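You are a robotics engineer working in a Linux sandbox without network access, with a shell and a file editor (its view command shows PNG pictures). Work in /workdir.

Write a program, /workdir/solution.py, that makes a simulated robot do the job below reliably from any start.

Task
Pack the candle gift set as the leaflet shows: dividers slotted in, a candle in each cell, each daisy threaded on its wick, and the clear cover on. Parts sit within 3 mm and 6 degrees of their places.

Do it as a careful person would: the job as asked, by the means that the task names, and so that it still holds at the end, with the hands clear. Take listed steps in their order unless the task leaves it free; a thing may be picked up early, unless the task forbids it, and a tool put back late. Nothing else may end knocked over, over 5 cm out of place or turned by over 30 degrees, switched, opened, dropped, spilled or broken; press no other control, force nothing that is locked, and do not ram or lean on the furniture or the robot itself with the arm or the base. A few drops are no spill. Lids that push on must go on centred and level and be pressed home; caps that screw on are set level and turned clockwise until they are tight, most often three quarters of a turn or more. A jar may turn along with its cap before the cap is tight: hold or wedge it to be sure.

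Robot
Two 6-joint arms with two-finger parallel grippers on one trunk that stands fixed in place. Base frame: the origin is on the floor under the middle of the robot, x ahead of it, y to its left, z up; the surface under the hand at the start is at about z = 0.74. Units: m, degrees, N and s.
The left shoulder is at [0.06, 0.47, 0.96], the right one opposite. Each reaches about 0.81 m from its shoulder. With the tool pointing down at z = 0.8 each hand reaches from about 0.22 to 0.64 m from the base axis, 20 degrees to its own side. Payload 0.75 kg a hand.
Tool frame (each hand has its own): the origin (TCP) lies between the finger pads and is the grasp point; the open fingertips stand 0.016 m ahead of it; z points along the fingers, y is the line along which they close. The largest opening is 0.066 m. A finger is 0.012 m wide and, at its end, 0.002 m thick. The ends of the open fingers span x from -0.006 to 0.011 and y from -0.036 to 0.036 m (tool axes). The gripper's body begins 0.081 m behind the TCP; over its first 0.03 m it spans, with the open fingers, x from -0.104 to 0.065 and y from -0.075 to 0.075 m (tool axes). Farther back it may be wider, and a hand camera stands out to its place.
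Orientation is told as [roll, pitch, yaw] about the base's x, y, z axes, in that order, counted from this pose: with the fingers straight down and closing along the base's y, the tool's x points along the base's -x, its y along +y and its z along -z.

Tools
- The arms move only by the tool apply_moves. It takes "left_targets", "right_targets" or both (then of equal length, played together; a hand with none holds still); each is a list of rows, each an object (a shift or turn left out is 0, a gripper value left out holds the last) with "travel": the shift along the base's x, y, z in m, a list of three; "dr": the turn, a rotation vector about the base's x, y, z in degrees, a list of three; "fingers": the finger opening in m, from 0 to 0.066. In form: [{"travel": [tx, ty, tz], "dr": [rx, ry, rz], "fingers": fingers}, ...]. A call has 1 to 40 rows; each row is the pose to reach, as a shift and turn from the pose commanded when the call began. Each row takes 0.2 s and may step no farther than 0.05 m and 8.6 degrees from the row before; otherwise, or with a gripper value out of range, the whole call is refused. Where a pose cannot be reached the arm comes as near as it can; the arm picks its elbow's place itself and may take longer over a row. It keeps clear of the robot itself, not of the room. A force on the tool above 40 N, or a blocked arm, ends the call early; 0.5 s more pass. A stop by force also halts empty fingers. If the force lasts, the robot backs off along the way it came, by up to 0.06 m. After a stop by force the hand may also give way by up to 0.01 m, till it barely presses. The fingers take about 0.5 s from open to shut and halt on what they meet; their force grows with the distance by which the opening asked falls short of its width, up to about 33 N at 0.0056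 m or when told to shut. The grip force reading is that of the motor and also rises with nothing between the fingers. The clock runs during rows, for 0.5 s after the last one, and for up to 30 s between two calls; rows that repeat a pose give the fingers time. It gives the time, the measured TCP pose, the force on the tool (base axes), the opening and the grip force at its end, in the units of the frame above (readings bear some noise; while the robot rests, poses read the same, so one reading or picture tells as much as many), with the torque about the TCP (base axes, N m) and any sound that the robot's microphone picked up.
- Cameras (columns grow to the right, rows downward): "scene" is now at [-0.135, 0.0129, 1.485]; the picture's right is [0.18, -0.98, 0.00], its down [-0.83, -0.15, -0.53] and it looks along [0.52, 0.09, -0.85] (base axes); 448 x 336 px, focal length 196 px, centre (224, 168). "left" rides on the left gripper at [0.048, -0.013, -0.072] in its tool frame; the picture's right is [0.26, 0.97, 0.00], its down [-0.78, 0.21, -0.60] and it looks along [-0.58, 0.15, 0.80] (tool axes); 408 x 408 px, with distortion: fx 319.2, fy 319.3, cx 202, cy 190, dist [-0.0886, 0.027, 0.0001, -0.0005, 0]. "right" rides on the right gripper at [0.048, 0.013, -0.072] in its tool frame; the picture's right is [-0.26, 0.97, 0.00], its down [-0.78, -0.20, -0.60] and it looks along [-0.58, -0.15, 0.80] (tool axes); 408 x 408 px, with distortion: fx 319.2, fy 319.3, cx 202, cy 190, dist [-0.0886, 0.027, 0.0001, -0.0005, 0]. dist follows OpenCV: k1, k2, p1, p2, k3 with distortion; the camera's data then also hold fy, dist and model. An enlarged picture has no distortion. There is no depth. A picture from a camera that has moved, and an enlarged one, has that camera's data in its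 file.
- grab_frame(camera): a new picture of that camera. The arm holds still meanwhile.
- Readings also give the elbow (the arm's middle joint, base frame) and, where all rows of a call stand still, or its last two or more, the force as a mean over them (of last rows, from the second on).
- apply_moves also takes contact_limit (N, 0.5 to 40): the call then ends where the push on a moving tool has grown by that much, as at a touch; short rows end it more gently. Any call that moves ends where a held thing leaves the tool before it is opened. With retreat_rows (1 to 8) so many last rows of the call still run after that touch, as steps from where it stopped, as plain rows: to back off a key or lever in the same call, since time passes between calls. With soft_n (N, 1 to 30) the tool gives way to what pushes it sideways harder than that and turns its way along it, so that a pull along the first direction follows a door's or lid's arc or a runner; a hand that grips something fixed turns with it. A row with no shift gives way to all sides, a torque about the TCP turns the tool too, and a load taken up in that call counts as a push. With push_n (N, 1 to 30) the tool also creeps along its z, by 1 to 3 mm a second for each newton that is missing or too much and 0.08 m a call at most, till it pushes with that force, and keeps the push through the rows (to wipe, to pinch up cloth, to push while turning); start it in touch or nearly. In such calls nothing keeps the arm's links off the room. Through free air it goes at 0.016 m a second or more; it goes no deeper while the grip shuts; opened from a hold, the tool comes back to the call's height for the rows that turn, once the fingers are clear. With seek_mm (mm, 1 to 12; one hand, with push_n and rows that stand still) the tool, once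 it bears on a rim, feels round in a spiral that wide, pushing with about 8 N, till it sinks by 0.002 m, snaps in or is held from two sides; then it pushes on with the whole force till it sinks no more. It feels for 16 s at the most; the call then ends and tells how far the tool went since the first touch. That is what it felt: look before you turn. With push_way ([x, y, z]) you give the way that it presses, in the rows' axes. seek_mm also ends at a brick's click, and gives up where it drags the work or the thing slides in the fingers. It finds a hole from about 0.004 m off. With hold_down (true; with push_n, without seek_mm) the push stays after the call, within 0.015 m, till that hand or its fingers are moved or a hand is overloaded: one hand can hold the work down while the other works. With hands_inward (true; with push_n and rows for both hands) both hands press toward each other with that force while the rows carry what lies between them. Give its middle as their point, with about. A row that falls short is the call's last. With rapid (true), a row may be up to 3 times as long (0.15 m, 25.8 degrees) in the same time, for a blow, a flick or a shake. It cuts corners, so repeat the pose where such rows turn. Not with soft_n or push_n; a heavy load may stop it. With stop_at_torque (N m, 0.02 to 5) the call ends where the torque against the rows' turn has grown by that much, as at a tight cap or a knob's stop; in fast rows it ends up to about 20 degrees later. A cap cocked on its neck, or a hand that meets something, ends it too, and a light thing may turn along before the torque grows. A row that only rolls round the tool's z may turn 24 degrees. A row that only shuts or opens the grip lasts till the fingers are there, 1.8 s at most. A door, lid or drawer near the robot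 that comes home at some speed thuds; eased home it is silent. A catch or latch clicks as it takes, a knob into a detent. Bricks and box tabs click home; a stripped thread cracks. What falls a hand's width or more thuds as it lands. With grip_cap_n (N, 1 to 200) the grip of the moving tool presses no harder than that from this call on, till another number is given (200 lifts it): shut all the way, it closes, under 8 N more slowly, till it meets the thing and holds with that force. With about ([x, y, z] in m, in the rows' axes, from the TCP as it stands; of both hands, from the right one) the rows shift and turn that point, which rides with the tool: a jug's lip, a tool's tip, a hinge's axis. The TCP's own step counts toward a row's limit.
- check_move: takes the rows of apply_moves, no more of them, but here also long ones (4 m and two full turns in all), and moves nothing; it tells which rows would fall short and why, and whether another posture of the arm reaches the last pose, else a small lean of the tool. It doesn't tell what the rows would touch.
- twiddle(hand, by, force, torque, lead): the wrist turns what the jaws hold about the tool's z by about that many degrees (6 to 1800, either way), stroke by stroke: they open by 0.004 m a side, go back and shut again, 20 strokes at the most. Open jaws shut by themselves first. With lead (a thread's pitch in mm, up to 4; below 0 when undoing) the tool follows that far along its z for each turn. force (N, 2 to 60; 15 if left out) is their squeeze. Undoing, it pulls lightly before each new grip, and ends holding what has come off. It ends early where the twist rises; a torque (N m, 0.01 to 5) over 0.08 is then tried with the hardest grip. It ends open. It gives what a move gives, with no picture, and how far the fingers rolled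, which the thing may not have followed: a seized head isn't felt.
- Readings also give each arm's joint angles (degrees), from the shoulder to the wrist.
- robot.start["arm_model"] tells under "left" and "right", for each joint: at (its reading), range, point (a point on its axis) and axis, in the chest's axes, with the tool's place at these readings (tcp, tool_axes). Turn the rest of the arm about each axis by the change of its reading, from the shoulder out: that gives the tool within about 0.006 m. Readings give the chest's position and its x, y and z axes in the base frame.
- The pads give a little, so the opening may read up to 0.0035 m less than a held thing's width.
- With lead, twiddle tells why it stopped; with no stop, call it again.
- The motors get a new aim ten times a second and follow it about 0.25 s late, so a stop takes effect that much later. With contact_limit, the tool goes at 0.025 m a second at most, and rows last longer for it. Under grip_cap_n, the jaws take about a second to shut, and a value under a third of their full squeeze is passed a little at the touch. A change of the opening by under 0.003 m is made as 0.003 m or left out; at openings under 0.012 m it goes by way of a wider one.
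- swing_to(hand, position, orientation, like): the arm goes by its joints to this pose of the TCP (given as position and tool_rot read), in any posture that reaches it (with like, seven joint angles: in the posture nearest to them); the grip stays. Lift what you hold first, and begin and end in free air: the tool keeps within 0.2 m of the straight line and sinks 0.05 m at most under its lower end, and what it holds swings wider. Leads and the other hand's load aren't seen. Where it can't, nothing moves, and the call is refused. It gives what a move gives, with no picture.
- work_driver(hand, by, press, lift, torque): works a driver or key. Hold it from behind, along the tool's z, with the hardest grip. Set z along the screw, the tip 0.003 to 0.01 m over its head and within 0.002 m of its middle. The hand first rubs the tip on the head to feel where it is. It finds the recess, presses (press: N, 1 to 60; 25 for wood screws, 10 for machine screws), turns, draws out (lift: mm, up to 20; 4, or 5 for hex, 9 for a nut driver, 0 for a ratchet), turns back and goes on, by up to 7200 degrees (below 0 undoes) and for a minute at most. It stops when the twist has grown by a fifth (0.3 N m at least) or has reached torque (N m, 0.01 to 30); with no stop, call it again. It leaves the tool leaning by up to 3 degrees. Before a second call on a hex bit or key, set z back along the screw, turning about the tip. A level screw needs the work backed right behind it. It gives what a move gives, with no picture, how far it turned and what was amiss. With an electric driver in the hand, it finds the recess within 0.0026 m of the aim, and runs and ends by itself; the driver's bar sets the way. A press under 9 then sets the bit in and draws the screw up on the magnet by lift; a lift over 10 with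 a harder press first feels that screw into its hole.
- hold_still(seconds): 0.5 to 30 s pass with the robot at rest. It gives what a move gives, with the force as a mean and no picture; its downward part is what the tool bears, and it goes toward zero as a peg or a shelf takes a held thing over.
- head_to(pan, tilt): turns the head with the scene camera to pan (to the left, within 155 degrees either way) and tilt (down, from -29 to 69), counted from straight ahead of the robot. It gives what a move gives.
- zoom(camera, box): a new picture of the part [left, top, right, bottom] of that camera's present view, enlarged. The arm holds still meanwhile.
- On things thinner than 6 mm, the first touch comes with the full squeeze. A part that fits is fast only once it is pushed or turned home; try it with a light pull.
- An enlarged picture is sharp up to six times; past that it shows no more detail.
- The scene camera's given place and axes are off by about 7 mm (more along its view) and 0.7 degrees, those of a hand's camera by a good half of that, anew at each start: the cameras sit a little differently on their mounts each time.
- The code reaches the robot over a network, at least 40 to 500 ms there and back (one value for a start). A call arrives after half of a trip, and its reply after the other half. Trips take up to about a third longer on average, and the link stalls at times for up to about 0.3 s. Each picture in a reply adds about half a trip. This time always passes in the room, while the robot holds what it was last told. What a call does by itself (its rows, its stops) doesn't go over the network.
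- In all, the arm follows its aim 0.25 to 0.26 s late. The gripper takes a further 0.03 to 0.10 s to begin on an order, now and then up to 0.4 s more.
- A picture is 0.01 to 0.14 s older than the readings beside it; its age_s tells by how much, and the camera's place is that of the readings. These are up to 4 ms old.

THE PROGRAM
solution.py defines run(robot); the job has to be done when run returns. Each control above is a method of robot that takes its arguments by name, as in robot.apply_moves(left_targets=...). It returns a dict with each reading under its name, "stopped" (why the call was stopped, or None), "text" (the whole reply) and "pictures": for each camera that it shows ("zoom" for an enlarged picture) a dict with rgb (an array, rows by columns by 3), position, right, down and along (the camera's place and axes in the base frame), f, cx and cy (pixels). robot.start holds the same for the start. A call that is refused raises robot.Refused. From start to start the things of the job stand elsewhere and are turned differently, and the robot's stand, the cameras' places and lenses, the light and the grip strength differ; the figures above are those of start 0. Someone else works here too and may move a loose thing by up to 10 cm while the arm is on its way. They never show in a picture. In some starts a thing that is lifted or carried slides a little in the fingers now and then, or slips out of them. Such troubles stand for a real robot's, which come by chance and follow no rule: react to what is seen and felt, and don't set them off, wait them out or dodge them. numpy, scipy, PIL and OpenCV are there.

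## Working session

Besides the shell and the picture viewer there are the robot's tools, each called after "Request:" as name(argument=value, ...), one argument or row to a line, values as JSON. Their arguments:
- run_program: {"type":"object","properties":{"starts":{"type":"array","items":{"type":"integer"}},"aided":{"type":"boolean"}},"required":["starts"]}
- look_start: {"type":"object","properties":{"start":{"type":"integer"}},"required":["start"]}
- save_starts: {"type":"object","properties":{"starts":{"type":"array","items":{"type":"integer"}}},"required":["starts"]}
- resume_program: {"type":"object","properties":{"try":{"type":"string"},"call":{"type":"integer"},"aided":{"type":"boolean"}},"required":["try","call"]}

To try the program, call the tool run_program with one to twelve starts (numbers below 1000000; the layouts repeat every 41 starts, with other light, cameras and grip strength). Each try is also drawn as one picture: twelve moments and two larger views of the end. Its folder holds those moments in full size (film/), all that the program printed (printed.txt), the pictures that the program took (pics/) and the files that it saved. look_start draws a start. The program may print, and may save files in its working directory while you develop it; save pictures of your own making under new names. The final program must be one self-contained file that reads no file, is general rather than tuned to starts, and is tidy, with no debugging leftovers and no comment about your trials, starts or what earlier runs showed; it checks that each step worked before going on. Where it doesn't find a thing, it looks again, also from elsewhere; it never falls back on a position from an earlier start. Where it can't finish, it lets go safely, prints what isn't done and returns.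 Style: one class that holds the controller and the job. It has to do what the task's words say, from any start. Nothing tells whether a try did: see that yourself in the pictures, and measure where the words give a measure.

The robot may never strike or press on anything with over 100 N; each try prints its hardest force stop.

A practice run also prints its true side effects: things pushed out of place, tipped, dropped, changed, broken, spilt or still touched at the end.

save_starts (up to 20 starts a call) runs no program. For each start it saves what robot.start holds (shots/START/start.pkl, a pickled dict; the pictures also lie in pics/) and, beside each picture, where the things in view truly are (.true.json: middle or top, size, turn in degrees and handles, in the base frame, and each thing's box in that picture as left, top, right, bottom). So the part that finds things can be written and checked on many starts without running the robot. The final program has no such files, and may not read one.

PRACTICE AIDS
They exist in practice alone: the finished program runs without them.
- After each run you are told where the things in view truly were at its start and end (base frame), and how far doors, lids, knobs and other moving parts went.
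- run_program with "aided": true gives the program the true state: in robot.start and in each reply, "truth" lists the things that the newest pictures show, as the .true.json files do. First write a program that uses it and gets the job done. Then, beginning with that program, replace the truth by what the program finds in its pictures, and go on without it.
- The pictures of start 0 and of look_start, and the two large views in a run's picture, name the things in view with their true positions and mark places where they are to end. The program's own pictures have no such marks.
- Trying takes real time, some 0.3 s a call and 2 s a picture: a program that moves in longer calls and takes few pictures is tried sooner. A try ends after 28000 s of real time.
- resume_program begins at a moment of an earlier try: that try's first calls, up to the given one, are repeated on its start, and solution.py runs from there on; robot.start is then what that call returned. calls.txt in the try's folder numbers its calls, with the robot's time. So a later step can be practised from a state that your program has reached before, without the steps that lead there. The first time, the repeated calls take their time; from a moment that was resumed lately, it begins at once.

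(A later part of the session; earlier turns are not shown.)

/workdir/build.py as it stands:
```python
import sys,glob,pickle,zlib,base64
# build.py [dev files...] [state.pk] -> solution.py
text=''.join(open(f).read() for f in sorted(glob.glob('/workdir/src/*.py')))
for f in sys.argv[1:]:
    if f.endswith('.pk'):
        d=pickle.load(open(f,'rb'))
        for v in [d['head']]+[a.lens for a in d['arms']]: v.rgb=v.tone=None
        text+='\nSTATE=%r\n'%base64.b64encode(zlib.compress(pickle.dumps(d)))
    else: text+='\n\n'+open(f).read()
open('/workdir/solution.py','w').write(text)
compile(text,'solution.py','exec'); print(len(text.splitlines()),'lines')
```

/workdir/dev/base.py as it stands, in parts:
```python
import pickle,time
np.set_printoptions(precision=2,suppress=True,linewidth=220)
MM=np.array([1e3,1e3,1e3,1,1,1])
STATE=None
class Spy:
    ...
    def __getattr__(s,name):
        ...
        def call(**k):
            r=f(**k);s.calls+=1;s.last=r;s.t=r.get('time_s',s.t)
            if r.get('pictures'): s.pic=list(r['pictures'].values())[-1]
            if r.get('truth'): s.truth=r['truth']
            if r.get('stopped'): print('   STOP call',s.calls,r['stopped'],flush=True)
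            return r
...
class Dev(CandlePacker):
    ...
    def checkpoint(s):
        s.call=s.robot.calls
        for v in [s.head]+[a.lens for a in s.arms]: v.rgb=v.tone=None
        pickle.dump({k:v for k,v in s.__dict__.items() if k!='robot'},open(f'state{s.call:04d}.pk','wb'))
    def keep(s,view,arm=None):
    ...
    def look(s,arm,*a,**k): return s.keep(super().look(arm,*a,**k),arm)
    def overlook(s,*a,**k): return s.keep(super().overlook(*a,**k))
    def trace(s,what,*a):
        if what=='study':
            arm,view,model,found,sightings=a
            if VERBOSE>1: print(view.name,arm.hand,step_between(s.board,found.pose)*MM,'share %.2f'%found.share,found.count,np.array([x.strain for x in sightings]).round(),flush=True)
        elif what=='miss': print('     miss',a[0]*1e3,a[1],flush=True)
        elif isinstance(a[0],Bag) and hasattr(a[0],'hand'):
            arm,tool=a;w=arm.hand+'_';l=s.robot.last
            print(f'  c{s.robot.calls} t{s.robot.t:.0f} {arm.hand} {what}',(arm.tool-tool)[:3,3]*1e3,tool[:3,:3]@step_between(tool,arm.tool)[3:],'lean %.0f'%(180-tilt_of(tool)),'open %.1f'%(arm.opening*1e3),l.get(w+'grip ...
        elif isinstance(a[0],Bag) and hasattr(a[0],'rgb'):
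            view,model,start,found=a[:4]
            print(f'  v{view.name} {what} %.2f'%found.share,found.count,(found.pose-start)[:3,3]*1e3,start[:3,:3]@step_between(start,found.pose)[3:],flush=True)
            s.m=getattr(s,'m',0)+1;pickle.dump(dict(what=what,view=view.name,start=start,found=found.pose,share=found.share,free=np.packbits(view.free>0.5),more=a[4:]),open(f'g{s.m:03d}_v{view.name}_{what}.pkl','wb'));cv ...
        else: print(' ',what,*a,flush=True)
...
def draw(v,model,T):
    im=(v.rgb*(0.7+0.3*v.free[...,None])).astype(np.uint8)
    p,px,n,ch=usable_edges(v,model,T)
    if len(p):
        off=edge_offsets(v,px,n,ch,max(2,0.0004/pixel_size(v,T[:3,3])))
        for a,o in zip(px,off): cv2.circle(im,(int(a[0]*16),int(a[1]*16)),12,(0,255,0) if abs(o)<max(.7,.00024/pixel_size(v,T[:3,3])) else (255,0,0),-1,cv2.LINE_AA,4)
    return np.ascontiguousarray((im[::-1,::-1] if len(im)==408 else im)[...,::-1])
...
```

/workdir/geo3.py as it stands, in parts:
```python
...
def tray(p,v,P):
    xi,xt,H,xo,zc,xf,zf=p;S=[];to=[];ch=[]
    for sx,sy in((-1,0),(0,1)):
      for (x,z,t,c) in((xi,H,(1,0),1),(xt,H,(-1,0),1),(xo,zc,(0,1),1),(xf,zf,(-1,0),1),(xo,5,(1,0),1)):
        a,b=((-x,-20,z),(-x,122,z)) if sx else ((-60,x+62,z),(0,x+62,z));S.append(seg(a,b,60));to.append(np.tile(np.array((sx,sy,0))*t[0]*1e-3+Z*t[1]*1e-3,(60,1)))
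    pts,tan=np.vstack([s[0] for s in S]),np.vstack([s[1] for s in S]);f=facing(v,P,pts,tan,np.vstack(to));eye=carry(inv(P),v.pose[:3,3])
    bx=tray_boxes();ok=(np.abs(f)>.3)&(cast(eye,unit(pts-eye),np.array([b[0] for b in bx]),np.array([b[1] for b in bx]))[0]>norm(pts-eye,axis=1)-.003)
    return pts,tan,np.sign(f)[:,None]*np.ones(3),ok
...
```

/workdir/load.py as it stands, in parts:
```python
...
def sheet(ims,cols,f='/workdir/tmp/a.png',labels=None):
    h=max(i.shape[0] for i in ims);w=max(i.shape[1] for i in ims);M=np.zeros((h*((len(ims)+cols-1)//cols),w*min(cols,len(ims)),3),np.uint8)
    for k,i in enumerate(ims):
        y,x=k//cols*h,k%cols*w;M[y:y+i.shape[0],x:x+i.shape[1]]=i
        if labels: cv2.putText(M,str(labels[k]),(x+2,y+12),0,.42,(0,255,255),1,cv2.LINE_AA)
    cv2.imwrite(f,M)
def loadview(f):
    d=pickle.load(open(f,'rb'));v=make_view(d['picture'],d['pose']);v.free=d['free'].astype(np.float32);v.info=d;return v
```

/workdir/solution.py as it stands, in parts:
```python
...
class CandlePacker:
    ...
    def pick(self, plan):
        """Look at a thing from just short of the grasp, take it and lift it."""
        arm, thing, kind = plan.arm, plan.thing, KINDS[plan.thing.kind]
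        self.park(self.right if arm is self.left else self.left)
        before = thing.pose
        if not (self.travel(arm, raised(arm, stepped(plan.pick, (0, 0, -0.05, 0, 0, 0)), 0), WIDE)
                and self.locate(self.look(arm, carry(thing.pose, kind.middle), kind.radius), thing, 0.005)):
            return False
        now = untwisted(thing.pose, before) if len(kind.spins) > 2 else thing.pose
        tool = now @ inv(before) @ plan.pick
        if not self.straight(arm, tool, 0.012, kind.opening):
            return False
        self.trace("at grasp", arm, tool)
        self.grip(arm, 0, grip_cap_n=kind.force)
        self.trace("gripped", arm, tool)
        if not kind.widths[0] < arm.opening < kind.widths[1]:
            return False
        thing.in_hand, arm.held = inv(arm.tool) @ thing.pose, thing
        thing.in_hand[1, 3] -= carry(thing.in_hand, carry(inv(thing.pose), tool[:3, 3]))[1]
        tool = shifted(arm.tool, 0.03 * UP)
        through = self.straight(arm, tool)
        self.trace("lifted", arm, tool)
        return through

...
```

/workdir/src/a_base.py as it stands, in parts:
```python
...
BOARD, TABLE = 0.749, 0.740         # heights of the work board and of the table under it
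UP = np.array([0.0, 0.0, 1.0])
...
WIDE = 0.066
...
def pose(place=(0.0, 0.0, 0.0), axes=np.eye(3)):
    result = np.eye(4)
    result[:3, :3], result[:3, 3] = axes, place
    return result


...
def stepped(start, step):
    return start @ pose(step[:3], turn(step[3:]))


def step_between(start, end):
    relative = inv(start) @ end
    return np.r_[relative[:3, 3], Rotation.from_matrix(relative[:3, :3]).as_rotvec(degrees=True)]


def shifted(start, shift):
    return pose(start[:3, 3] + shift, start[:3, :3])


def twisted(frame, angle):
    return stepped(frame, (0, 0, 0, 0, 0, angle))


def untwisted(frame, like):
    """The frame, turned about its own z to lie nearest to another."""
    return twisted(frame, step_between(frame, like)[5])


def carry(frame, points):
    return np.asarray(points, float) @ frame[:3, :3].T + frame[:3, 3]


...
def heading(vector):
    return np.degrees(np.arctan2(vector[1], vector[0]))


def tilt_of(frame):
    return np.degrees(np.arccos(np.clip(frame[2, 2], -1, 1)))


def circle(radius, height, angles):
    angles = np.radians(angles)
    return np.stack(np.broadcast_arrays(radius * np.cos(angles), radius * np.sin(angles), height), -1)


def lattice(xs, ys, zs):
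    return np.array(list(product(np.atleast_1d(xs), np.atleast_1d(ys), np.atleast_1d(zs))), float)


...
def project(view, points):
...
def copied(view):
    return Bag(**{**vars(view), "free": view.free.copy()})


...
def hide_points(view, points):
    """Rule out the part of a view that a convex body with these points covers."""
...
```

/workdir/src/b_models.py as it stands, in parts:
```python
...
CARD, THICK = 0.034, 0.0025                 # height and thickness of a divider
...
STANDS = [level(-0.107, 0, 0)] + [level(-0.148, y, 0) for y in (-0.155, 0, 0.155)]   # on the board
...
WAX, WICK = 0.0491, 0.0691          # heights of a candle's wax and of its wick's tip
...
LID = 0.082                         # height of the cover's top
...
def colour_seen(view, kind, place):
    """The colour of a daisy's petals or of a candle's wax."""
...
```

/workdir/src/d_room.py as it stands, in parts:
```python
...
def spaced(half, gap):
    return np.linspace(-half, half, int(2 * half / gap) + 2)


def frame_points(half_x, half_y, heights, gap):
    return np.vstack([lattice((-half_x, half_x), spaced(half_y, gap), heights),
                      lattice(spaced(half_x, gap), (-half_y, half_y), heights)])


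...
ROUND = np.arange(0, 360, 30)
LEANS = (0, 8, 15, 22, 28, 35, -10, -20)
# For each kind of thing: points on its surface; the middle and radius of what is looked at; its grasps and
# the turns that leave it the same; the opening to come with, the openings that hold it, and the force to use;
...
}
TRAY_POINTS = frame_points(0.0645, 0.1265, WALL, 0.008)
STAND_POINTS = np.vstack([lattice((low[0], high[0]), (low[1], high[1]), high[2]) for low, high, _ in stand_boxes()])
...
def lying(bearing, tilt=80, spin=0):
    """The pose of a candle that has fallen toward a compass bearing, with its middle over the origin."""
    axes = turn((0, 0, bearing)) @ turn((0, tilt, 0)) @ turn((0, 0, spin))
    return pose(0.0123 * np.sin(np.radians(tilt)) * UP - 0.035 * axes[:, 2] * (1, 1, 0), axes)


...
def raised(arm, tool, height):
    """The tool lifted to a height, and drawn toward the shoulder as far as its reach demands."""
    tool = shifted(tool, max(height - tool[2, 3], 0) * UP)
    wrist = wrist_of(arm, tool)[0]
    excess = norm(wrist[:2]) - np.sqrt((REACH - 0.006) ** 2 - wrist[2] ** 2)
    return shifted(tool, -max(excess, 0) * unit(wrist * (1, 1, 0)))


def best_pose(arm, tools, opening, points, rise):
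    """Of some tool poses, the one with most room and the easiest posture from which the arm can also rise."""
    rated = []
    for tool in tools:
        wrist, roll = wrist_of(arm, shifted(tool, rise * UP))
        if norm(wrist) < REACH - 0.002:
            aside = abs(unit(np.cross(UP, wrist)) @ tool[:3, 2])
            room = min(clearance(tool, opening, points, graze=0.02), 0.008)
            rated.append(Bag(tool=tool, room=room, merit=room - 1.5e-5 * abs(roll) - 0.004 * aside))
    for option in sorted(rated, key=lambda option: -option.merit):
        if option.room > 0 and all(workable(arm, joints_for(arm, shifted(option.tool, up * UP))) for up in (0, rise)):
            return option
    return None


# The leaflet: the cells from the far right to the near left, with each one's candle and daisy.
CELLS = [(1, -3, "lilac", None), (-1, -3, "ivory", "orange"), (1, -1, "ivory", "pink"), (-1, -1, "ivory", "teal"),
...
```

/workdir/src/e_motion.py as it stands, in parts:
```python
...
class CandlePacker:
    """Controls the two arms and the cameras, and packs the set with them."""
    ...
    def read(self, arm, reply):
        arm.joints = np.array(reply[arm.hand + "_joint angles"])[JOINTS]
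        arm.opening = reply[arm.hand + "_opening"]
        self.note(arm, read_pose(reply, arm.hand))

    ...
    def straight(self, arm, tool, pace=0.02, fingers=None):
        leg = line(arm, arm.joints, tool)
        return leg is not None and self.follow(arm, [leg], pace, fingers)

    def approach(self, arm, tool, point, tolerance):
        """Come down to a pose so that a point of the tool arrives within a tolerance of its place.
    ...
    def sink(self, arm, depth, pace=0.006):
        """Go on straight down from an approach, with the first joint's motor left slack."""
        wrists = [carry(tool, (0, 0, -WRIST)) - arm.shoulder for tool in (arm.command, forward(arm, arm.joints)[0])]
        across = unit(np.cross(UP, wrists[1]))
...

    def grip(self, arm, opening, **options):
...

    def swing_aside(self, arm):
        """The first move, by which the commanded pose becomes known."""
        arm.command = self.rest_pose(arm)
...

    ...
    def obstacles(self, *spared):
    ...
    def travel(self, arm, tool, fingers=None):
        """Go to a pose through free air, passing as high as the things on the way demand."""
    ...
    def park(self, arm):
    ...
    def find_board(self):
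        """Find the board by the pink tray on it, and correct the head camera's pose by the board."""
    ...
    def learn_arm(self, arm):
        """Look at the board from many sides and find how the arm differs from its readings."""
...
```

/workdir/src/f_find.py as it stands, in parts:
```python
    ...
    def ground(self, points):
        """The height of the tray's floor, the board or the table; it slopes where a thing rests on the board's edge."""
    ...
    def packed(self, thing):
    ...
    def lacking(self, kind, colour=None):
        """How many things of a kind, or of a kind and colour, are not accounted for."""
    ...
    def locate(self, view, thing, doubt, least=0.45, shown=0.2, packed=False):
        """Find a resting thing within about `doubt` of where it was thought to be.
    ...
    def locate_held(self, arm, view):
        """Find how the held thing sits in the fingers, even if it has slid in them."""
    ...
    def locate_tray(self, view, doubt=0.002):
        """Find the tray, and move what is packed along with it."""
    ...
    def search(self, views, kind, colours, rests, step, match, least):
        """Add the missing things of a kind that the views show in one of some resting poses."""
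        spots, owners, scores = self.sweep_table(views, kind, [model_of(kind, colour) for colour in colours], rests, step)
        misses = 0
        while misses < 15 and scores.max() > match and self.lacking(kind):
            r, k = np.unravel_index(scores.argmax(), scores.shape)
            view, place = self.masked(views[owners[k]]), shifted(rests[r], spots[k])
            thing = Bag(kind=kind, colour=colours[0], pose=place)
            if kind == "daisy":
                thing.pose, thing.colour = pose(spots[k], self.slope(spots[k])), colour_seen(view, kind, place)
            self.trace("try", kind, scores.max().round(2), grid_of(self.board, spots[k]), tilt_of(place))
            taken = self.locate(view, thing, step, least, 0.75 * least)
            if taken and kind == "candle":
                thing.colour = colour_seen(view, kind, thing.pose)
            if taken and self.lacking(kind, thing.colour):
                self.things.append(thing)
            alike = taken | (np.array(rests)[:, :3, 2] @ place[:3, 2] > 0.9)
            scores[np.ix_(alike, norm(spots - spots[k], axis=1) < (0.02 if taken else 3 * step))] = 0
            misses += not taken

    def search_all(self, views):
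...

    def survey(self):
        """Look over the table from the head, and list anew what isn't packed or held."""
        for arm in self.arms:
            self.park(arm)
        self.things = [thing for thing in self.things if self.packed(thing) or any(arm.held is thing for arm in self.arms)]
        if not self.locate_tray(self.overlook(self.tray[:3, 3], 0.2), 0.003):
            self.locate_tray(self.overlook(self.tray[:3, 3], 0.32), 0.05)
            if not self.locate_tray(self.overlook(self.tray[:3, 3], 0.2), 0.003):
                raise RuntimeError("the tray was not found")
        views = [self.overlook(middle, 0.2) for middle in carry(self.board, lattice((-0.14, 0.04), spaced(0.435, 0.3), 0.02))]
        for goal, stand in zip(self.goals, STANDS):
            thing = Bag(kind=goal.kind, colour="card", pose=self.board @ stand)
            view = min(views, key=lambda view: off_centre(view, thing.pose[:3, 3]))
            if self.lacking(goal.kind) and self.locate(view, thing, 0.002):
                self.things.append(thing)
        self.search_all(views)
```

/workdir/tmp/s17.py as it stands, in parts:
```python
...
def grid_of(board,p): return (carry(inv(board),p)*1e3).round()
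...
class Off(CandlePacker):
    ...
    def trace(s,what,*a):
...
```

```bash
cd /workdir; cat > src/g_job.py <<'EOF'

    # ------------------------------------------------------------------------ picking up

    def place_of(self, goal):
        return stepped(goal.base.thing.pose, (0, 0, WAX, 0, 0, 0)) if goal.base else self.tray @ goal.place

    def put_pose(self, arm, thing, grasp, end, least=0.0):
        kind = KINDS[thing.kind]
        tools = [twisted(shifted(end, max(kind.release, 0) * UP), spin) @ grasp for spin in kind.spins]
        return best_pose(arm, tools, kind.loose, self.obstacles(thing), kind.hover, least)

    def plan(self, arms, thing, start, end):
        """The best arm and grasp to take a thing from one pose to another."""
        kind, points, plans = KINDS[thing.kind], self.obstacles(thing), []
        for arm, grasp in product(arms, kind.grasps):
            put = self.put_pose(arm, thing, grasp, end)
            pick = put and best_pose(arm, [twisted(start, spin) @ grasp for spin in kind.spins], kind.opening, points, 0.045)
            if pick:
                plans.append(Bag(arm=arm, thing=thing, grasp=inv(start) @ pick.tool, end=end,
                                 merit=pick.merit + put.merit - 4e-5 * (180 - tilt_of(grasp))))
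        return max(plans, key=lambda plan: plan.merit, default=None)

    def free_spots(self, thing, arms):
        """Free places on the board that the arms reach, the best first and well apart."""
        spots = carry(self.board, lattice(np.arange(-0.195, 0.07, 0.015), np.arange(-0.375, 0.38, 0.015), 0))
        room = norm(spots[:, None, :2] - self.obstacles(thing)[:, :2], axis=2).min(1)
        ranges = np.array([norm(spots - arm.shoulder, axis=1) for arm in arms])
        merit = np.minimum(room, 0.045) - 0.3 * np.abs(ranges - np.clip(ranges, 0.5, 0.6)).sum(0) - 0.01 * ranges.max(0)
        chosen = []
        for k in np.argsort(-merit):
            if room[k] > 0.028 and self.ground(spots[k]) == BOARD and all(norm(spots[k] - spot) > 0.03 for spot in chosen):
                chosen.append(spots[k])
        return chosen[:8]

    def relay(self, thing, end):
        """A plan to set a thing down where, and in such a way that, it can then be taken to its place."""
        fetcher = min(self.arms, key=lambda arm: norm(thing.pose[:3, 3] - arm.shoulder))
        placer = min(self.arms, key=lambda arm: norm(end[:3, 3] - arm.shoulder))
        spots = self.free_spots(thing, (fetcher, placer)) if thing.kind in ("candle", "daisy") else []
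        for spot in map(pose, spots):
            plan = self.plan([fetcher], thing, thing.pose, spot)
            if plan and self.plan([placer], thing, spot, end):
                return plan
        for spot in spots[:3] if thing.kind == "candle" and tilt_of(thing.pose) > 30 else ():
            for swing in (0, 30, -30, 60, -60):
                rest = shifted(lying(heading(fetcher.shoulder - spot) + swing), spot)
                if plan := self.plan([fetcher], thing, thing.pose, rest):
                    return plan
        return None

    def holds(self, arm):
        """Whether the hand still holds its thing; one that has slipped out is forgotten."""
        if arm.held and not KINDS[arm.held.kind].widths[0] < arm.opening < KINDS[arm.held.kind].widths[1]:
            self.trace("LOST", arm, arm.tool)
            arm.held = None
        return arm.held is not None

    def withdraw(self, arm, opening):
        self.grip(arm, opening)
        self.straight(arm, shifted(arm.tool, 0.02 * UP))
        self.straight(arm, raised(arm, stepped(arm.tool, (0, 0, -0.03, 0, 0, 0)), 0), fingers=WIDE)

    def pick(self, plan):
        """Look at a thing from just short of the grasp, take it and lift it."""
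        arm, thing, kind = plan.arm, plan.thing, KINDS[plan.thing.kind]
        self.park(self.right if arm is self.left else self.left)
        for _ in range(3):
            before = thing.pose
            if not self.travel(arm, raised(arm, stepped(before @ plan.grasp, (0, 0, -0.05, 0, 0, 0)), 0), WIDE):
                return False
            middle = carry(before, kind.middle)
            if not (self.locate(self.look(arm, middle, kind.radius), thing, 0.005) or self.locate(self.look(arm), thing, 0.015)):
                return False
            thing.pose = untwisted(thing.pose, before) if len(kind.spins) > 2 else thing.pose
            if norm(carry(thing.pose, kind.middle) - middle) < 0.006 and norm(step_between(before, thing.pose)[3:]) < 8:
                break
            if not (plan := self.plan([arm], thing, thing.pose, plan.end)):
                return False
        else:
            return False
        tool = thing.pose @ plan.grasp
        arrived = self.straight(arm, tool, 0.012, kind.opening) and norm((arm.tool - tool)[:3, 3]) < 0.007
        self.trace("at grasp", arm, tool)
        if arrived:
            self.grip(arm, 0, grip_cap_n=kind.force)
            self.trace("gripped", arm, tool)
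            thing.in_hand, arm.held = inv(arm.tool) @ thing.pose, thing
            thing.in_hand[1, 3] -= carry(thing.in_hand, plan.grasp[:3, 3])[1]
        if not self.holds(arm):
            self.withdraw(arm, kind.opening)
            return False
        self.straight(arm, shifted(arm.tool, 0.03 * UP))
        self.trace("lifted", arm, shifted(tool, 0.03 * UP))
        return self.holds(arm)

    # ------------------------------------------------------------------------ putting down

    def sight(self, arm, end, goal):
        """Bring the held thing over its place, and look at both."""
        thing, kind = arm.held, KINDS[arm.held.kind]
        put = self.put_pose(arm, thing, inv(thing.in_hand), end, -0.003)
        if put is None:
            return False
        hover = shifted(put.tool, kind.hover * UP)
        if goal and goal.base:      # the wick has to show beside the daisy
            hover = raised(arm, shifted(put.tool, end[:3, 3] - carry(put.tool, (0.018, 0, 0.068))), 0)
        if not (self.travel(arm, hover) and self.holds(arm)):
            return False
        self.trace("hover", arm, hover)
        view = self.look(arm)
        if not self.locate_held(arm, view):
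            return goal is None
        if goal is None:
            return True
        if not goal.base:
            return self.locate_tray(view)
        self.locate_tray(view)
        hide_points(view, carry(thing.pose, kind.cloud))
        return self.locate(view, goal.base.thing, 0.002, packed=True)

    def miss(self, arm, end):
        """The shift that would take the held thing to a place."""
        return end[:3, 3] - carry(arm.tool, arm.held.in_hand[:3, 3])

    def line_up(self, arm, end, tolerance):
        """Hold the thing just above its place; if it slides in the fingers meanwhile, do so again."""
        thing, kind = arm.held, KINDS[arm.held.kind]
        for _ in range(3):
            held = arm.tool @ thing.in_hand
            ends = [untwisted(end, held)] if len(kind.spins) > 2 else [twisted(end, spin) for spin in kind.spins]
            gate = shifted(max(ends, key=lambda each: np.trace(each[:3, :3].T @ held[:3, :3])), kind.gate * UP) @ inv(thing.in_hand)
            if not (self.approach(arm, gate, thing.in_hand[:3, 3], tolerance) and self.holds(arm)):
                return False
            self.trace("gate", arm, gate)
            if not self.slid(arm):
                return True
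        return False

    def slid(self, arm):
        """Look whether the held thing has moved in the fingers."""
        thing, before = arm.held, arm.held.in_hand
        if self.locate_held(arm, self.look(arm)):
            after = untwisted(thing.in_hand, before) if len(KINDS[thing.kind].spins) > 2 else thing.in_hand
            step = step_between(before, after)
            self.trace("slid", (step * [1e3, 1e3, 1e3, 1, 1, 1]).round(1))
            if norm(step[:3]) > 0.002 or norm(step[3:]) > 2.5:
                return True
        thing.in_hand = before
        return False

    def deliver(self, arm, end, goal=None):
        """Put the held thing in its goal, or down on the board, and tell whether it was let go."""
        thing, kind = arm.held, KINDS[arm.held.kind]
        if not self.sight(arm, end, goal):
            return False
        end = self.place_of(goal) if goal else end
        if not self.line_up(arm, end, kind.tolerance if goal or thing.colour == "card" else 0.003):
            return False
        self.sink(arm, -self.miss(arm, end)[2] - (kind.release if goal else -0.003))
        if not self.holds(arm):
            return False
        self.slid(arm)
        miss = self.miss(arm, end)
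        self.trace("sunk", arm, shifted(arm.tool, miss))
        if -miss[2] > max(kind.release, 0) + 0.0035:
            self.straight(arm, shifted(arm.tool, kind.hover * UP))
            return False
        thing.pose, arm.held = shifted(arm.tool @ thing.in_hand, miss[2] * UP), None
        self.withdraw(arm, kind.loose)
        return True

    def confirm(self, arm, goal, thing):
        """Look at a thing that was let go, and count it as packed if it sits in its place."""
        view = self.look(arm)
        self.locate_tray(view)
        if goal.base:
            base = copied(view)
            hide_points(base, carry(thing.pose, KINDS[thing.kind].cloud))
            self.locate(base, goal.base.thing, 0.002, packed=True)
        seen = self.locate(view, thing, 0.002, 0.3, packed=True)
        miss = step_between(self.place_of(goal), thing.pose)
        self.trace("confirm", seen, (miss * [1e3, 1e3, 1e3, 1, 1, 1]).round(1))
        if thing.colour == "card" or norm(miss[:2]) < 0.0025:
            goal.thing = thing
        return goal.thing is thing

    # ------------------------------------------------------------------------ the whole job

    def advance(self, goal):
        """Make one move toward a goal: a thing goes to its place, or to a spot from which it can."""
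        end = self.place_of(goal)
        things = [thing for thing in self.things if (thing.kind, thing.colour) == (goal.kind, goal.colour) and not self.packed(thing)]
        things.sort(key=lambda thing: (tilt_of(thing.pose) > 10, norm((thing.pose - end)[:3, 3])))
        shift = goal.tries // 2 % max(len(things), 1)
        for thing in things[shift:] + things[:shift]:
            direct = self.plan(self.arms, thing, thing.pose, end)
            plan = direct or self.relay(thing, end)
            if plan:
                break
        else:
            return False
        arm = plan.arm
        self.trace("plan", goal.kind, goal.colour, arm.hand, "direct" if direct else "relay", grid_of(self.board, thing.pose[:3, 3]), round(tilt_of(thing.pose)))
        if not self.pick(plan):
            return False
        source = thing.pose
        for attempt in range(4):
            if self.deliver(arm, self.place_of(goal), goal) if direct else self.deliver(arm, plan.end):
                return not direct or self.confirm(arm, goal, thing)
            if not self.holds(arm):
                return False
            if attempt == 1:
                self.find_tray()
        if not any(self.holds(arm) and self.deliver(arm, source) for _ in range(2)) and self.holds(arm):
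            raise RuntimeError(f"the {thing.kind} could not be put down")
        return False

    def pack(self):
        for _ in range(MOVES):
            goals = [goal for goal in self.goals if not goal.thing]
            if not goals:
                return
            goal = min((goal for goal in goals if goal.kind == goals[0].kind), key=lambda goal: goal.tries)
            if goal.tries >= TRIES:
                raise RuntimeError(f"a {goal.kind} could not be brought to its place")
            self.trace("move")
            if not self.advance(goal):
                self.trace("FAILED", goal.kind, goal.colour, goal.tries)
                goal.tries += 1
                self.survey()

    def run(self):
        try:
            for arm in self.arms:
                self.swing_aside(arm)
            self.find_board()
            for arm in self.arms:
                self.learn_arm(arm)
                self.park(arm)
            self.survey()
            self.pack()
        except (RuntimeError, self.robot.Refused) as trouble:
            print("Stopped:", trouble)
        for arm in self.arms if self.board is not None else ():
            self.park(arm)
        undone = [f"{goal.colour} {goal.kind}" for goal in self.goals if not goal.thing]
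        print("Not packed: " + ", ".join(undone) if undone else "The gift set is packed.")


def run(robot):
    CandlePacker(robot).run()
EOF
python3 - <<'EOF'
import re
p='/workdir/src/d_room.py';s=open(p).read()
old=s[s.index('# For each kind of thing: points'):s.index('TRAY_POINTS =')]
new='''# For each kind of thing: points on its surface; the middle and radius of what is looked at; its grasps and the
# turns that leave it the same; the opening to come with, those that hold it, the one that frees it, and the force;
# the heights above its place at which it is looked at, lined up and let go, and the tolerance of the lining up.
KINDS = {
    "long divider": Bag(
        cloud=lattice((-0.0015, 0.0015), spaced(0.123, 0.008), (0, CARD)), middle=CARD / 2 * UP, radius=None,
        grasps=grasps([(0, 0.022, 0.022)], LEANS), spins=(0, 180),
        opening=0.02, widths=(0.0007, 0.005), loose=0.012, force=200,
        hover=0.04, gate=0.026, release=-0.003, tolerance=0.0005),
    "short divider": Bag(
        cloud=lattice((-0.0015, 0.0015), spaced(0.061, 0.008), (0, CARD)), middle=CARD / 2 * UP, radius=None,
        grasps=grasps([(0, -0.03, 0.022), (0, 0.024, 0.022)], LEANS), spins=(0, 180),
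        opening=0.02, widths=(0.0007, 0.005), loose=0.012, force=200,
        hover=0.05, gate=0.037, release=-0.003, tolerance=0.0005),
    "candle": Bag(
        cloud=np.vstack([circle(0.013, 0, ROUND[::2]), circle(0.0195, 0.021, ROUND), circle(0.021, 0.04, ROUND),
                         circle(0.0227, 0.055, ROUND), WICK * UP]), middle=0.045 * UP, radius=0.04,
        grasps=grasps([0.038 * UP], LEANS + (45, 60, 75, 90, 110)), spins=range(0, 360, 15),
        opening=0.06, widths=(0.034, 0.048), loose=0.051, force=200,
        hover=0.045, gate=0.006, release=-0.003, tolerance=0.001),
    "daisy": Bag(
        cloud=np.vstack([circle(0.013, 0, ROUND), circle(0.0135, 0.007, ROUND), 0.009 * UP]), middle=0.008 * UP,
        radius=0.022, grasps=grasps([0.001 * UP], LEANS), spins=range(0, 360, 15),
        opening=0.038, widths=(0.02, 0.031), loose=0.032, force=15,
        hover=0.04, gate=0.025, release=0.008, tolerance=0.0005),
    "cover": Bag(
        cloud=np.vstack([frame_points(0.069, 0.131, (0, 0.04, LID), 0.015), lattice(0, spaced(0.038, 0.015), 0.101),
                         lattice(spaced(0.05, 0.025), spaced(0.11, 0.025), LID)]), middle=LID * UP, radius=None,
        grasps=grasps([0.085 * UP], LEANS), spins=(0, 180),
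        opening=0.05, widths=(0.014, 0.026), loose=0.032, force=200,
        hover=0.085, gate=0.028, release=-0.003, tolerance=0.001),
}
'''
s=s.replace(old,new)
s=s.replace("def best_pose(arm, tools, opening, points, rise):","def best_pose(arm, tools, opening, points, rise, least=0.0):").replace("if option.room > 0 and","if option.room > least and")
s=s.replace('''# The leaflet: the cells''','''MOVES, TRIES = 70, 5    # the most moves of things in all, and the most failures on the way to one place

# The leaflet: the cells''')
open(p,'w').write(s)
p='/workdir/src/f_find.py';s=open(p).read()
old=s[s.index('    def survey(self):'):s.index('        views = [self.overlook(middle, 0.2)')]
new='''    def find_tray(self):
        """Find the tray from the head, with the arms out of the way."""
        for arm in self.arms:
            self.park(arm)
        if not self.locate_tray(self.overlook(self.tray[:3, 3], 0.2), 0.003):
            self.locate_tray(self.overlook(self.tray[:3, 3], 0.32), 0.05)
            if not self.locate_tray(self.overlook(self.tray[:3, 3], 0.2), 0.003):
                raise RuntimeError("the tray was not found")

    def survey(self):
        """Look over the table from the head, and list anew what isn't packed."""
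        self.find_tray()
        self.things = list(filter(self.packed, self.things))
'''
s=s.replace(old,new)
s=s.replace('''            if taken and kind == "candle":
                thing.colour''','''            if taken and kind != "cover":
                thing.colour''')
s=s.rstrip('\n')+'\n        self.trace("surveyed")\n'
open(p,'w').write(s)
EOF
python3 tmp/s17.py | cut -c1-260
```

```text
t0 7.3s lack 0 1 riL4:? iv:1 iv:1 li:1 iv:1 iv:1 iv:1 iv:1 li:1 piL3:0 te:0 pi:1 te:1 or:1
      c0.51/0.85 c0.47/0.86 c0.45/0.93 c0.44/0.96 c0.41/0.94 c0.41/0.92 c0.34/0.91 c0.32/0.96 c0.26/0.88 d0.94/1.00 d0.91/0.88 d0.88/0.89 d0.80/0.84 d0.63/0.74 d0.40/0.77 d0.34/0.38 d0.34/0.36 d0.33/0.38 d0.31/0.36 d0.30/0.30 d0.30/0.32
13 11.8s lack 0 0 riL3:? iv:1 iv:1 iv:1 iv:1 iv:1 li:0 li:1 pi:0 pi:1 te:0 te:1 or:0 or:1 ivL82:1
      c0.65/0.80 c0.62/0.96 c0.55/0.95 c0.50/0.97 c0.41/0.91 c0.41/0.92 c0.34/0.94 c0.29/0.92 c0.20/0.16 c0.19/0.16 c0.18/0.21 d0.92/0.86 d0.91/0.93 d0.88/0.82 d0.81/0.76 d0.66/0.79 d0.65/0.76 c0.36(-102,-448)/0.74
14 11.6s lack 0 1 ri:? iv:1 iv:1 iv:1 iv:1 li:1 iv:0 li:1 piL3:1 te:1 te:0 or:0 or:1 ivL78:3
      c0.54/0.82 c0.45/0.96 c0.39/0.93 c0.38/0.95 c0.32/0.88 c0.32/0.89 c0.31/0.81 c0.27/0.91 c0.20/0.26 d0.88/0.98 d0.83/0.78 d0.81/0.89 d0.69/0.76 d0.66/0.75 c0.46(-27,-440)/0.55
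15 11.3s lack 0 0 riL3:? iv:1 iv:1 iv:1 iv:? li:1 iv:1 li:1 pi:0 te:0 pi:0 te:1 or:1 or:? ivL75:2
      c0.73/0.86 c0.50/0.91 c0.45/0.92 c0.45/0.90 c0.39/0.97 c0.34/0.93 c0.26/0.81 c0.22/0.93 c0.20/0.18 d0.85/0.87 d0.84/0.99 d0.84/0.85 d0.80/0.87 d0.64/0.96 d0.59/0.84 c0.39(50,-448)/0.73
16 6.3s lack 0 1 ri:? iv:1 iv:1 iv:1 iv:1 li:1 iv:1 iv:? li:0 pi:1 te:0 te:0 or:? or:1
      c0.68/0.86 c0.49/0.88 c0.47/0.94 c0.41/0.95 c0.39/0.90 c0.37/0.94 c0.34/0.94 c0.33/0.95 c0.33/0.93 d0.90/0.86 d0.88/0.90 d0.87/0.86 d0.73/0.00 d0.64/0.68 d0.63/0.79 d0.35/0.32 d0.34/0.43 d0.34/0.34 d0.32/0.26 d0.32/0.29
17 12.0s lack 1 1 ri:? iv:1 iv:1 iv:1 iv:1 li:1 li:0 pi:0 pi:1 te:1 or:0 or:0 ivL82:2
      c0.58/0.82 c0.54/0.96 c0.47/0.91 c0.46/0.88 c0.44/0.97 c0.30/0.94 c0.26/0.91 c0.21/0.15 c0.20/0.16 c0.20/0.00 d0.87/0.83 d0.87/0.83 d0.86/0.90 d0.75/0.79 d0.68/0.76 d0.31/0.36 d0.31/0.38 d0.30/0.34 d0.30/0.39 c0.41(3,-448)/0.72 c0.33(-42,465)/0.25 c0.30(
18 6.8s lack 0 0 riL3:? iv:1 iv:1 iv:1 iv:1 iv:0 iv:0 li:1 li:1 te:0 te:0 pi:0 pi:1 or:0 or:1
      c0.66/0.77 c0.56/0.94 c0.46/0.96 c0.45/0.90 c0.45/0.97 c0.38/0.89 c0.32/0.89 c0.32/0.76 c0.21/0.76 d0.92/0.83 d0.91/0.95 d0.91/0.95 d0.87/0.91 d0.71/0.79 d0.63/0.76
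19 11.6s lack 0 0 ri:? iv:1 iv:1 iv:1 iv:5 li:1 iv:1 li:1 pi:1 pi:0 te:1 te:0 or:? or:1 ivL55:8
      c0.71/0.81 c0.40/0.97 c0.39/0.97 c0.39/0.96 c0.37/0.93 c0.35/0.92 c0.34/0.96 c0.29/0.84 c0.20/0.00 c0.19/0.00 c0.19/0.12 c0.19/0.00 c0.19/0.00 d0.95/0.81 d0.91/0.90 d0.86/0.92 d0.71/0.99 d0.69/0.78 d0.67/0.76 c0.41(140,-288)/0.71
```

```bash
cd /workdir; cat > tmp/s19.py <<'EOF'
exec(open('/workdir/tmp/s17.py').read().split('for run in')[0])
ims=[]
class O2(Off):
    def trace(s,what,*a):
        if what=='locate' and a[4]=='daisy':
            v,model,start,f=a[:4];print(a[5],f.share,f.count,len(model(v,f.pose)[0]),colour_seen(v,'daisy',f.pose),grid_of(s.board,f.pose[:3,3]))
            im=draw(v,model,f.pose,4,False);c=(project(v,f.pose[:3,3])*4).astype(int);im=cv2.copyMakeBorder(im,100,100,100,100,0);ims.append(im[c[1]:c[1]+200,c[0]:c[0]+200])
run='runs/025_start0'
fs=sorted(glob.glob(run+'/v00[2-5]_scene.pkl'));vs=[loadview(f) for f in fs];board=vs[0].info['board']
s=O2(board);s.things=[Bag(kind=g.kind,colour='card',pose=board@st) for g,st in zip(s.goals,STANDS)]
s.search_all(vs);sheet(ims[:8],4)
EOF
python3 tmp/s19.py
```

```text
pink 1.0 99 99 pink [-216.   44.   -0.]
teal 0.8787878787878788 87 99 teal [-184.  146.   -0.]
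pink 0.8921568627450981 91 102 pink [ 10. 231.  -0.]
teal 0.84 84 100 teal [-115.  199.   -0.]
orange 0.74 74 100 orange [-38. 181.  -0.]
orange 0.7735849056603774 41 99 orange [-209. -260.   -0.]
pink 0.37623762376237624 38 101 pink [ 56. -62.   5.]
pink 0.3564356435643564 36 101 pink [56. 62.  5.]
pink 0.38461538461538464 40 104 pink [ 59. -61.  -2.]
pink 0.3564356435643564 36 101 pink [56. -0.  5.]
pink 0.30392156862745096 31 102 pink [-38. 467.  -9.]
pink 0.32 32 100 pink [ -10. -121.    5.]
```

View /workdir/tmp/a.png

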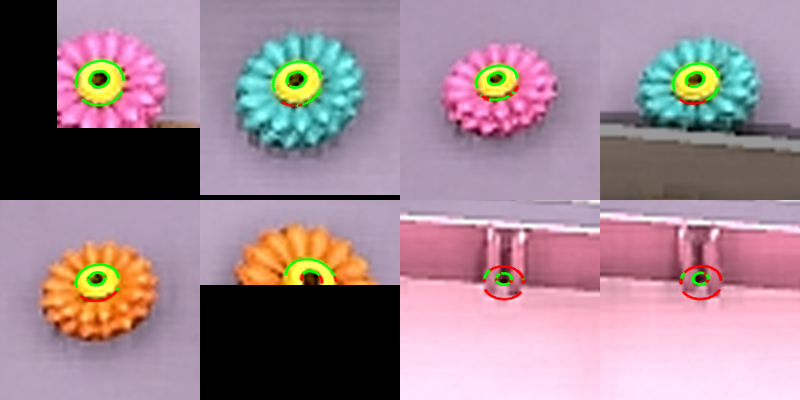

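```bash
cd /workdir; python3 - <<'EOF'
import pickle,glob
for f in sorted(glob.glob('runs/029_start3/v*.pkl'))[-1:]+sorted(glob.glob('runs/025_start13/v00[2-5]*.pkl'))[:1]:
    d=pickle.load(open(f,'rb'));print(f)
    for t in d['truth'] or []: print({k:v for k,v in t.items() if k!='box'})
EOF
```

```text
runs/029_start3/v134_left.pkl
runs/025_start13/v002_scene.pkl
{'name': 'long divider', 'centre': [0.406, 0.18, 0.766], 'size': [0.246, 0.003, 0.034], 'yaw': -90.0, 'tilt': 0, 'foot_top_z': [0.749, 0.783]}
{'name': 'short divider', 'centre': [0.365, 0.335, 0.766], 'size': [0.122, 0.003, 0.034], 'yaw': -90.0, 'tilt': 0, 'foot_top_z': [0.749, 0.783]}
{'name': 'short divider', 'centre': [0.365, 0.18, 0.766], 'size': [0.122, 0.003, 0.034], 'yaw': -90.0, 'tilt': 0, 'foot_top_z': [0.749, 0.783]}
{'name': 'short divider', 'centre': [0.365, 0.025, 0.766], 'size': [0.122, 0.003, 0.034], 'yaw': -90.0, 'tilt': 0, 'foot_top_z': [0.749, 0.783]}
{'name': 'ivory tulip candle', 'centre': [0.578, -0.02, 0.783], 'size': [0.044, 0.043, 0.069], 'yaw': -90.0, 'tilt': 0, 'foot_top_z': [0.749, 0.818]}
{'name': 'orange wax daisy', 'centre': [0.322, 0.462, 0.753], 'size': [0.027, 0.027, 0.009], 'yaw': 171.0, 'tilt': 0, 'foot_top_z': [0.749, 0.758]}
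{'name': 'ivory tulip candle', 'centre': [0.414, -0.265, 0.758], 'size': [0.044, 0.043, 0.069], 'yaw': -171.0, 'tilt': 80, 'foot_top_z': [0.723, 0.794]}
{'name': 'ivory tulip candle', 'centre': [0.548, -0.21, 0.783], 'size': [0.044, 0.043, 0.069], 'yaw': 1.0, 'tilt': 0, 'foot_top_z': [0.749, 0.818]}
{'name': 'lilac tulip candle', 'centre': [0.46, 0.003, 0.783], 'size': [0.044, 0.043, 0.069], 'yaw': -36.0, 'tilt': 0, 'foot_top_z': [0.749, 0.818]}
{'name': 'lilac tulip candle', 'centre': [0.543, -0.086, 0.783], 'size': [0.044, 0.043, 0.069], 'yaw': 129.0, 'tilt': 0, 'foot_top_z': [0.749, 0.818]}
{'name': 'ivory tulip candle', 'centre': [0.461, -0.096, 0.783], 'size': [0.044, 0.043, 0.069], 'yaw': 32.0, 'tilt': 0, 'foot_top_z': [0.749, 0.818]}
{'name': 'pink wax daisy', 'centre': [0.385, -0.069, 0.753], 'size': [0.027, 0.027, 0.009], 'yaw': -11.0, 'tilt': 0, 'foot_top_z': [0.749, 0.758]}
{'name': 'ivory tulip candle', 'centre': [0.353, -0.15, 0.783], 'size': [0.044, 0.043, 0.069], 'yaw': 10.0, 'tilt': 0, 'foot_top_z': [0.749, 0.818]}
{'name': 'teal wax daisy', 'centre': [0.318, 0.264, 0.753], 'size': [0.027, 0.027, 0.009], 'yaw': -148.0, 'tilt': 0, 'foot_top_z': [0.749, 0.758]}
{'name': 'ivory tulip candle', 'centre': [0.31, -0.069, 0.783], 'size': [0.044, 0.043, 0.069], 'yaw': 28.0, 'tilt': 0, 'foot_top_z': [0.749, 0.818]}
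{'name': 'orange wax daisy', 'centre': [0.33, 0.029, 0.753], 'size': [0.027, 0.027, 0.009], 'yaw': 0.0, 'tilt': 0, 'foot_top_z': [0.749, 0.758]}
```

```bash
cd /workdir; python3 - <<'EOF'
s=open('dev/base.py').read()
s=s.replace("import pickle,time\n","import pickle,time\nLOG=open('log.txt','w')\ndef say(*a,**k): print(*a,file=LOG,flush=True)\n")
s=s.replace("if r.get('stopped'): print('   STOP call',s.calls,r['stopped'],flush=True)","if r.get('stopped'): say('   STOP call',s.calls,r['stopped'],'|',r.get('text','')[:400].replace(chr(10),' ; '))")
head,tail=s.split("    def trace(s,what,*a):")
tail=tail.replace("print(","say(")
tail=tail.replace("        if what=='study':","""        if what=='move': s.checkpoint();say('--- c%d t%.0f'%(s.robot.calls,s.robot.t))
        elif what=='surveyed':
            say(' surveyed t%.0f'%s.robot.t,*['%s.%s%s%s'%(t.kind[:2],t.colour[:2],tuple(grid_of(s.board,t.pose[:3,3])[:2].astype(int).tolist()),'T%d'%tilt_of(t.pose) if tilt_of(t.pose)>5 else '') for t in s.things if not s.packed(t)],'lack',s.lacking('candle'),s.lacking('daisy'),s.lacking('cover'))
        elif what=='study':""")
tail=tail.replace("cv2.imwrite(f'f{s.m:03d}_v{view.name}_{what}.jpg'","cv2.imwrite(f'f{s.m:03d}_v{view.name}_{what}.jpg'")
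s=head+"    def trace(s,what,*a):"+tail
s=s.replace("""        for v in [s.head]+[a.lens for a in s.arms]: v.rgb=v.tone=None
""","""        for v in [s.head]+[a.lens for a in s.arms]: v.rgb=v.tone=v.slopes=v.grain=None;v.free=v.free.astype(np.uint8)
""")
s+='''
def final_truth(s):
    if not s.robot.start.get('truth'): return
    T={}
    for y in (-.07,.07):
        s.overlook(carry(s.tray,(0,y,.04)),.09)
        for t in s.robot.truth or []: T[(t['name'],tuple(t['centre']))]=t
    pickle.dump(list(T.values()),open('final.pk','wb'))
'''
open('dev/base.py','w').write(s)
open('dev/full.py','w').write('''def run(robot):
    s=Dev(robot);t=time.process_time()
    try: s.run()
    except Exception:
        import traceback;say(traceback.format_exc());print(traceback.format_exc()[-600:])
    say('END t%.0f'%s.robot.t);print('t%.0f cpu %.0f'%(s.robot.t,time.process_time()-t),'tries',[g.tries for g in s.goals]);final_truth(s)
''')
open('dev/go_on.py','w').write('''def run(robot):
    s=Dev(robot);s.n=s.m=500
    try: s.pack()
    except Exception:
        import traceback;say(traceback.format_exc());print(traceback.format_exc()[-600:])
    for arm in s.arms: s.park(arm)
    say('END t%.0f'%s.robot.t);print('t%.0f'%s.robot.t,'tries',[g.tries for g in s.goals]);final_truth(s)
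''')
EOF
python3 build.py dev/base.py dev/full.py
```

```text
1571 lines
```

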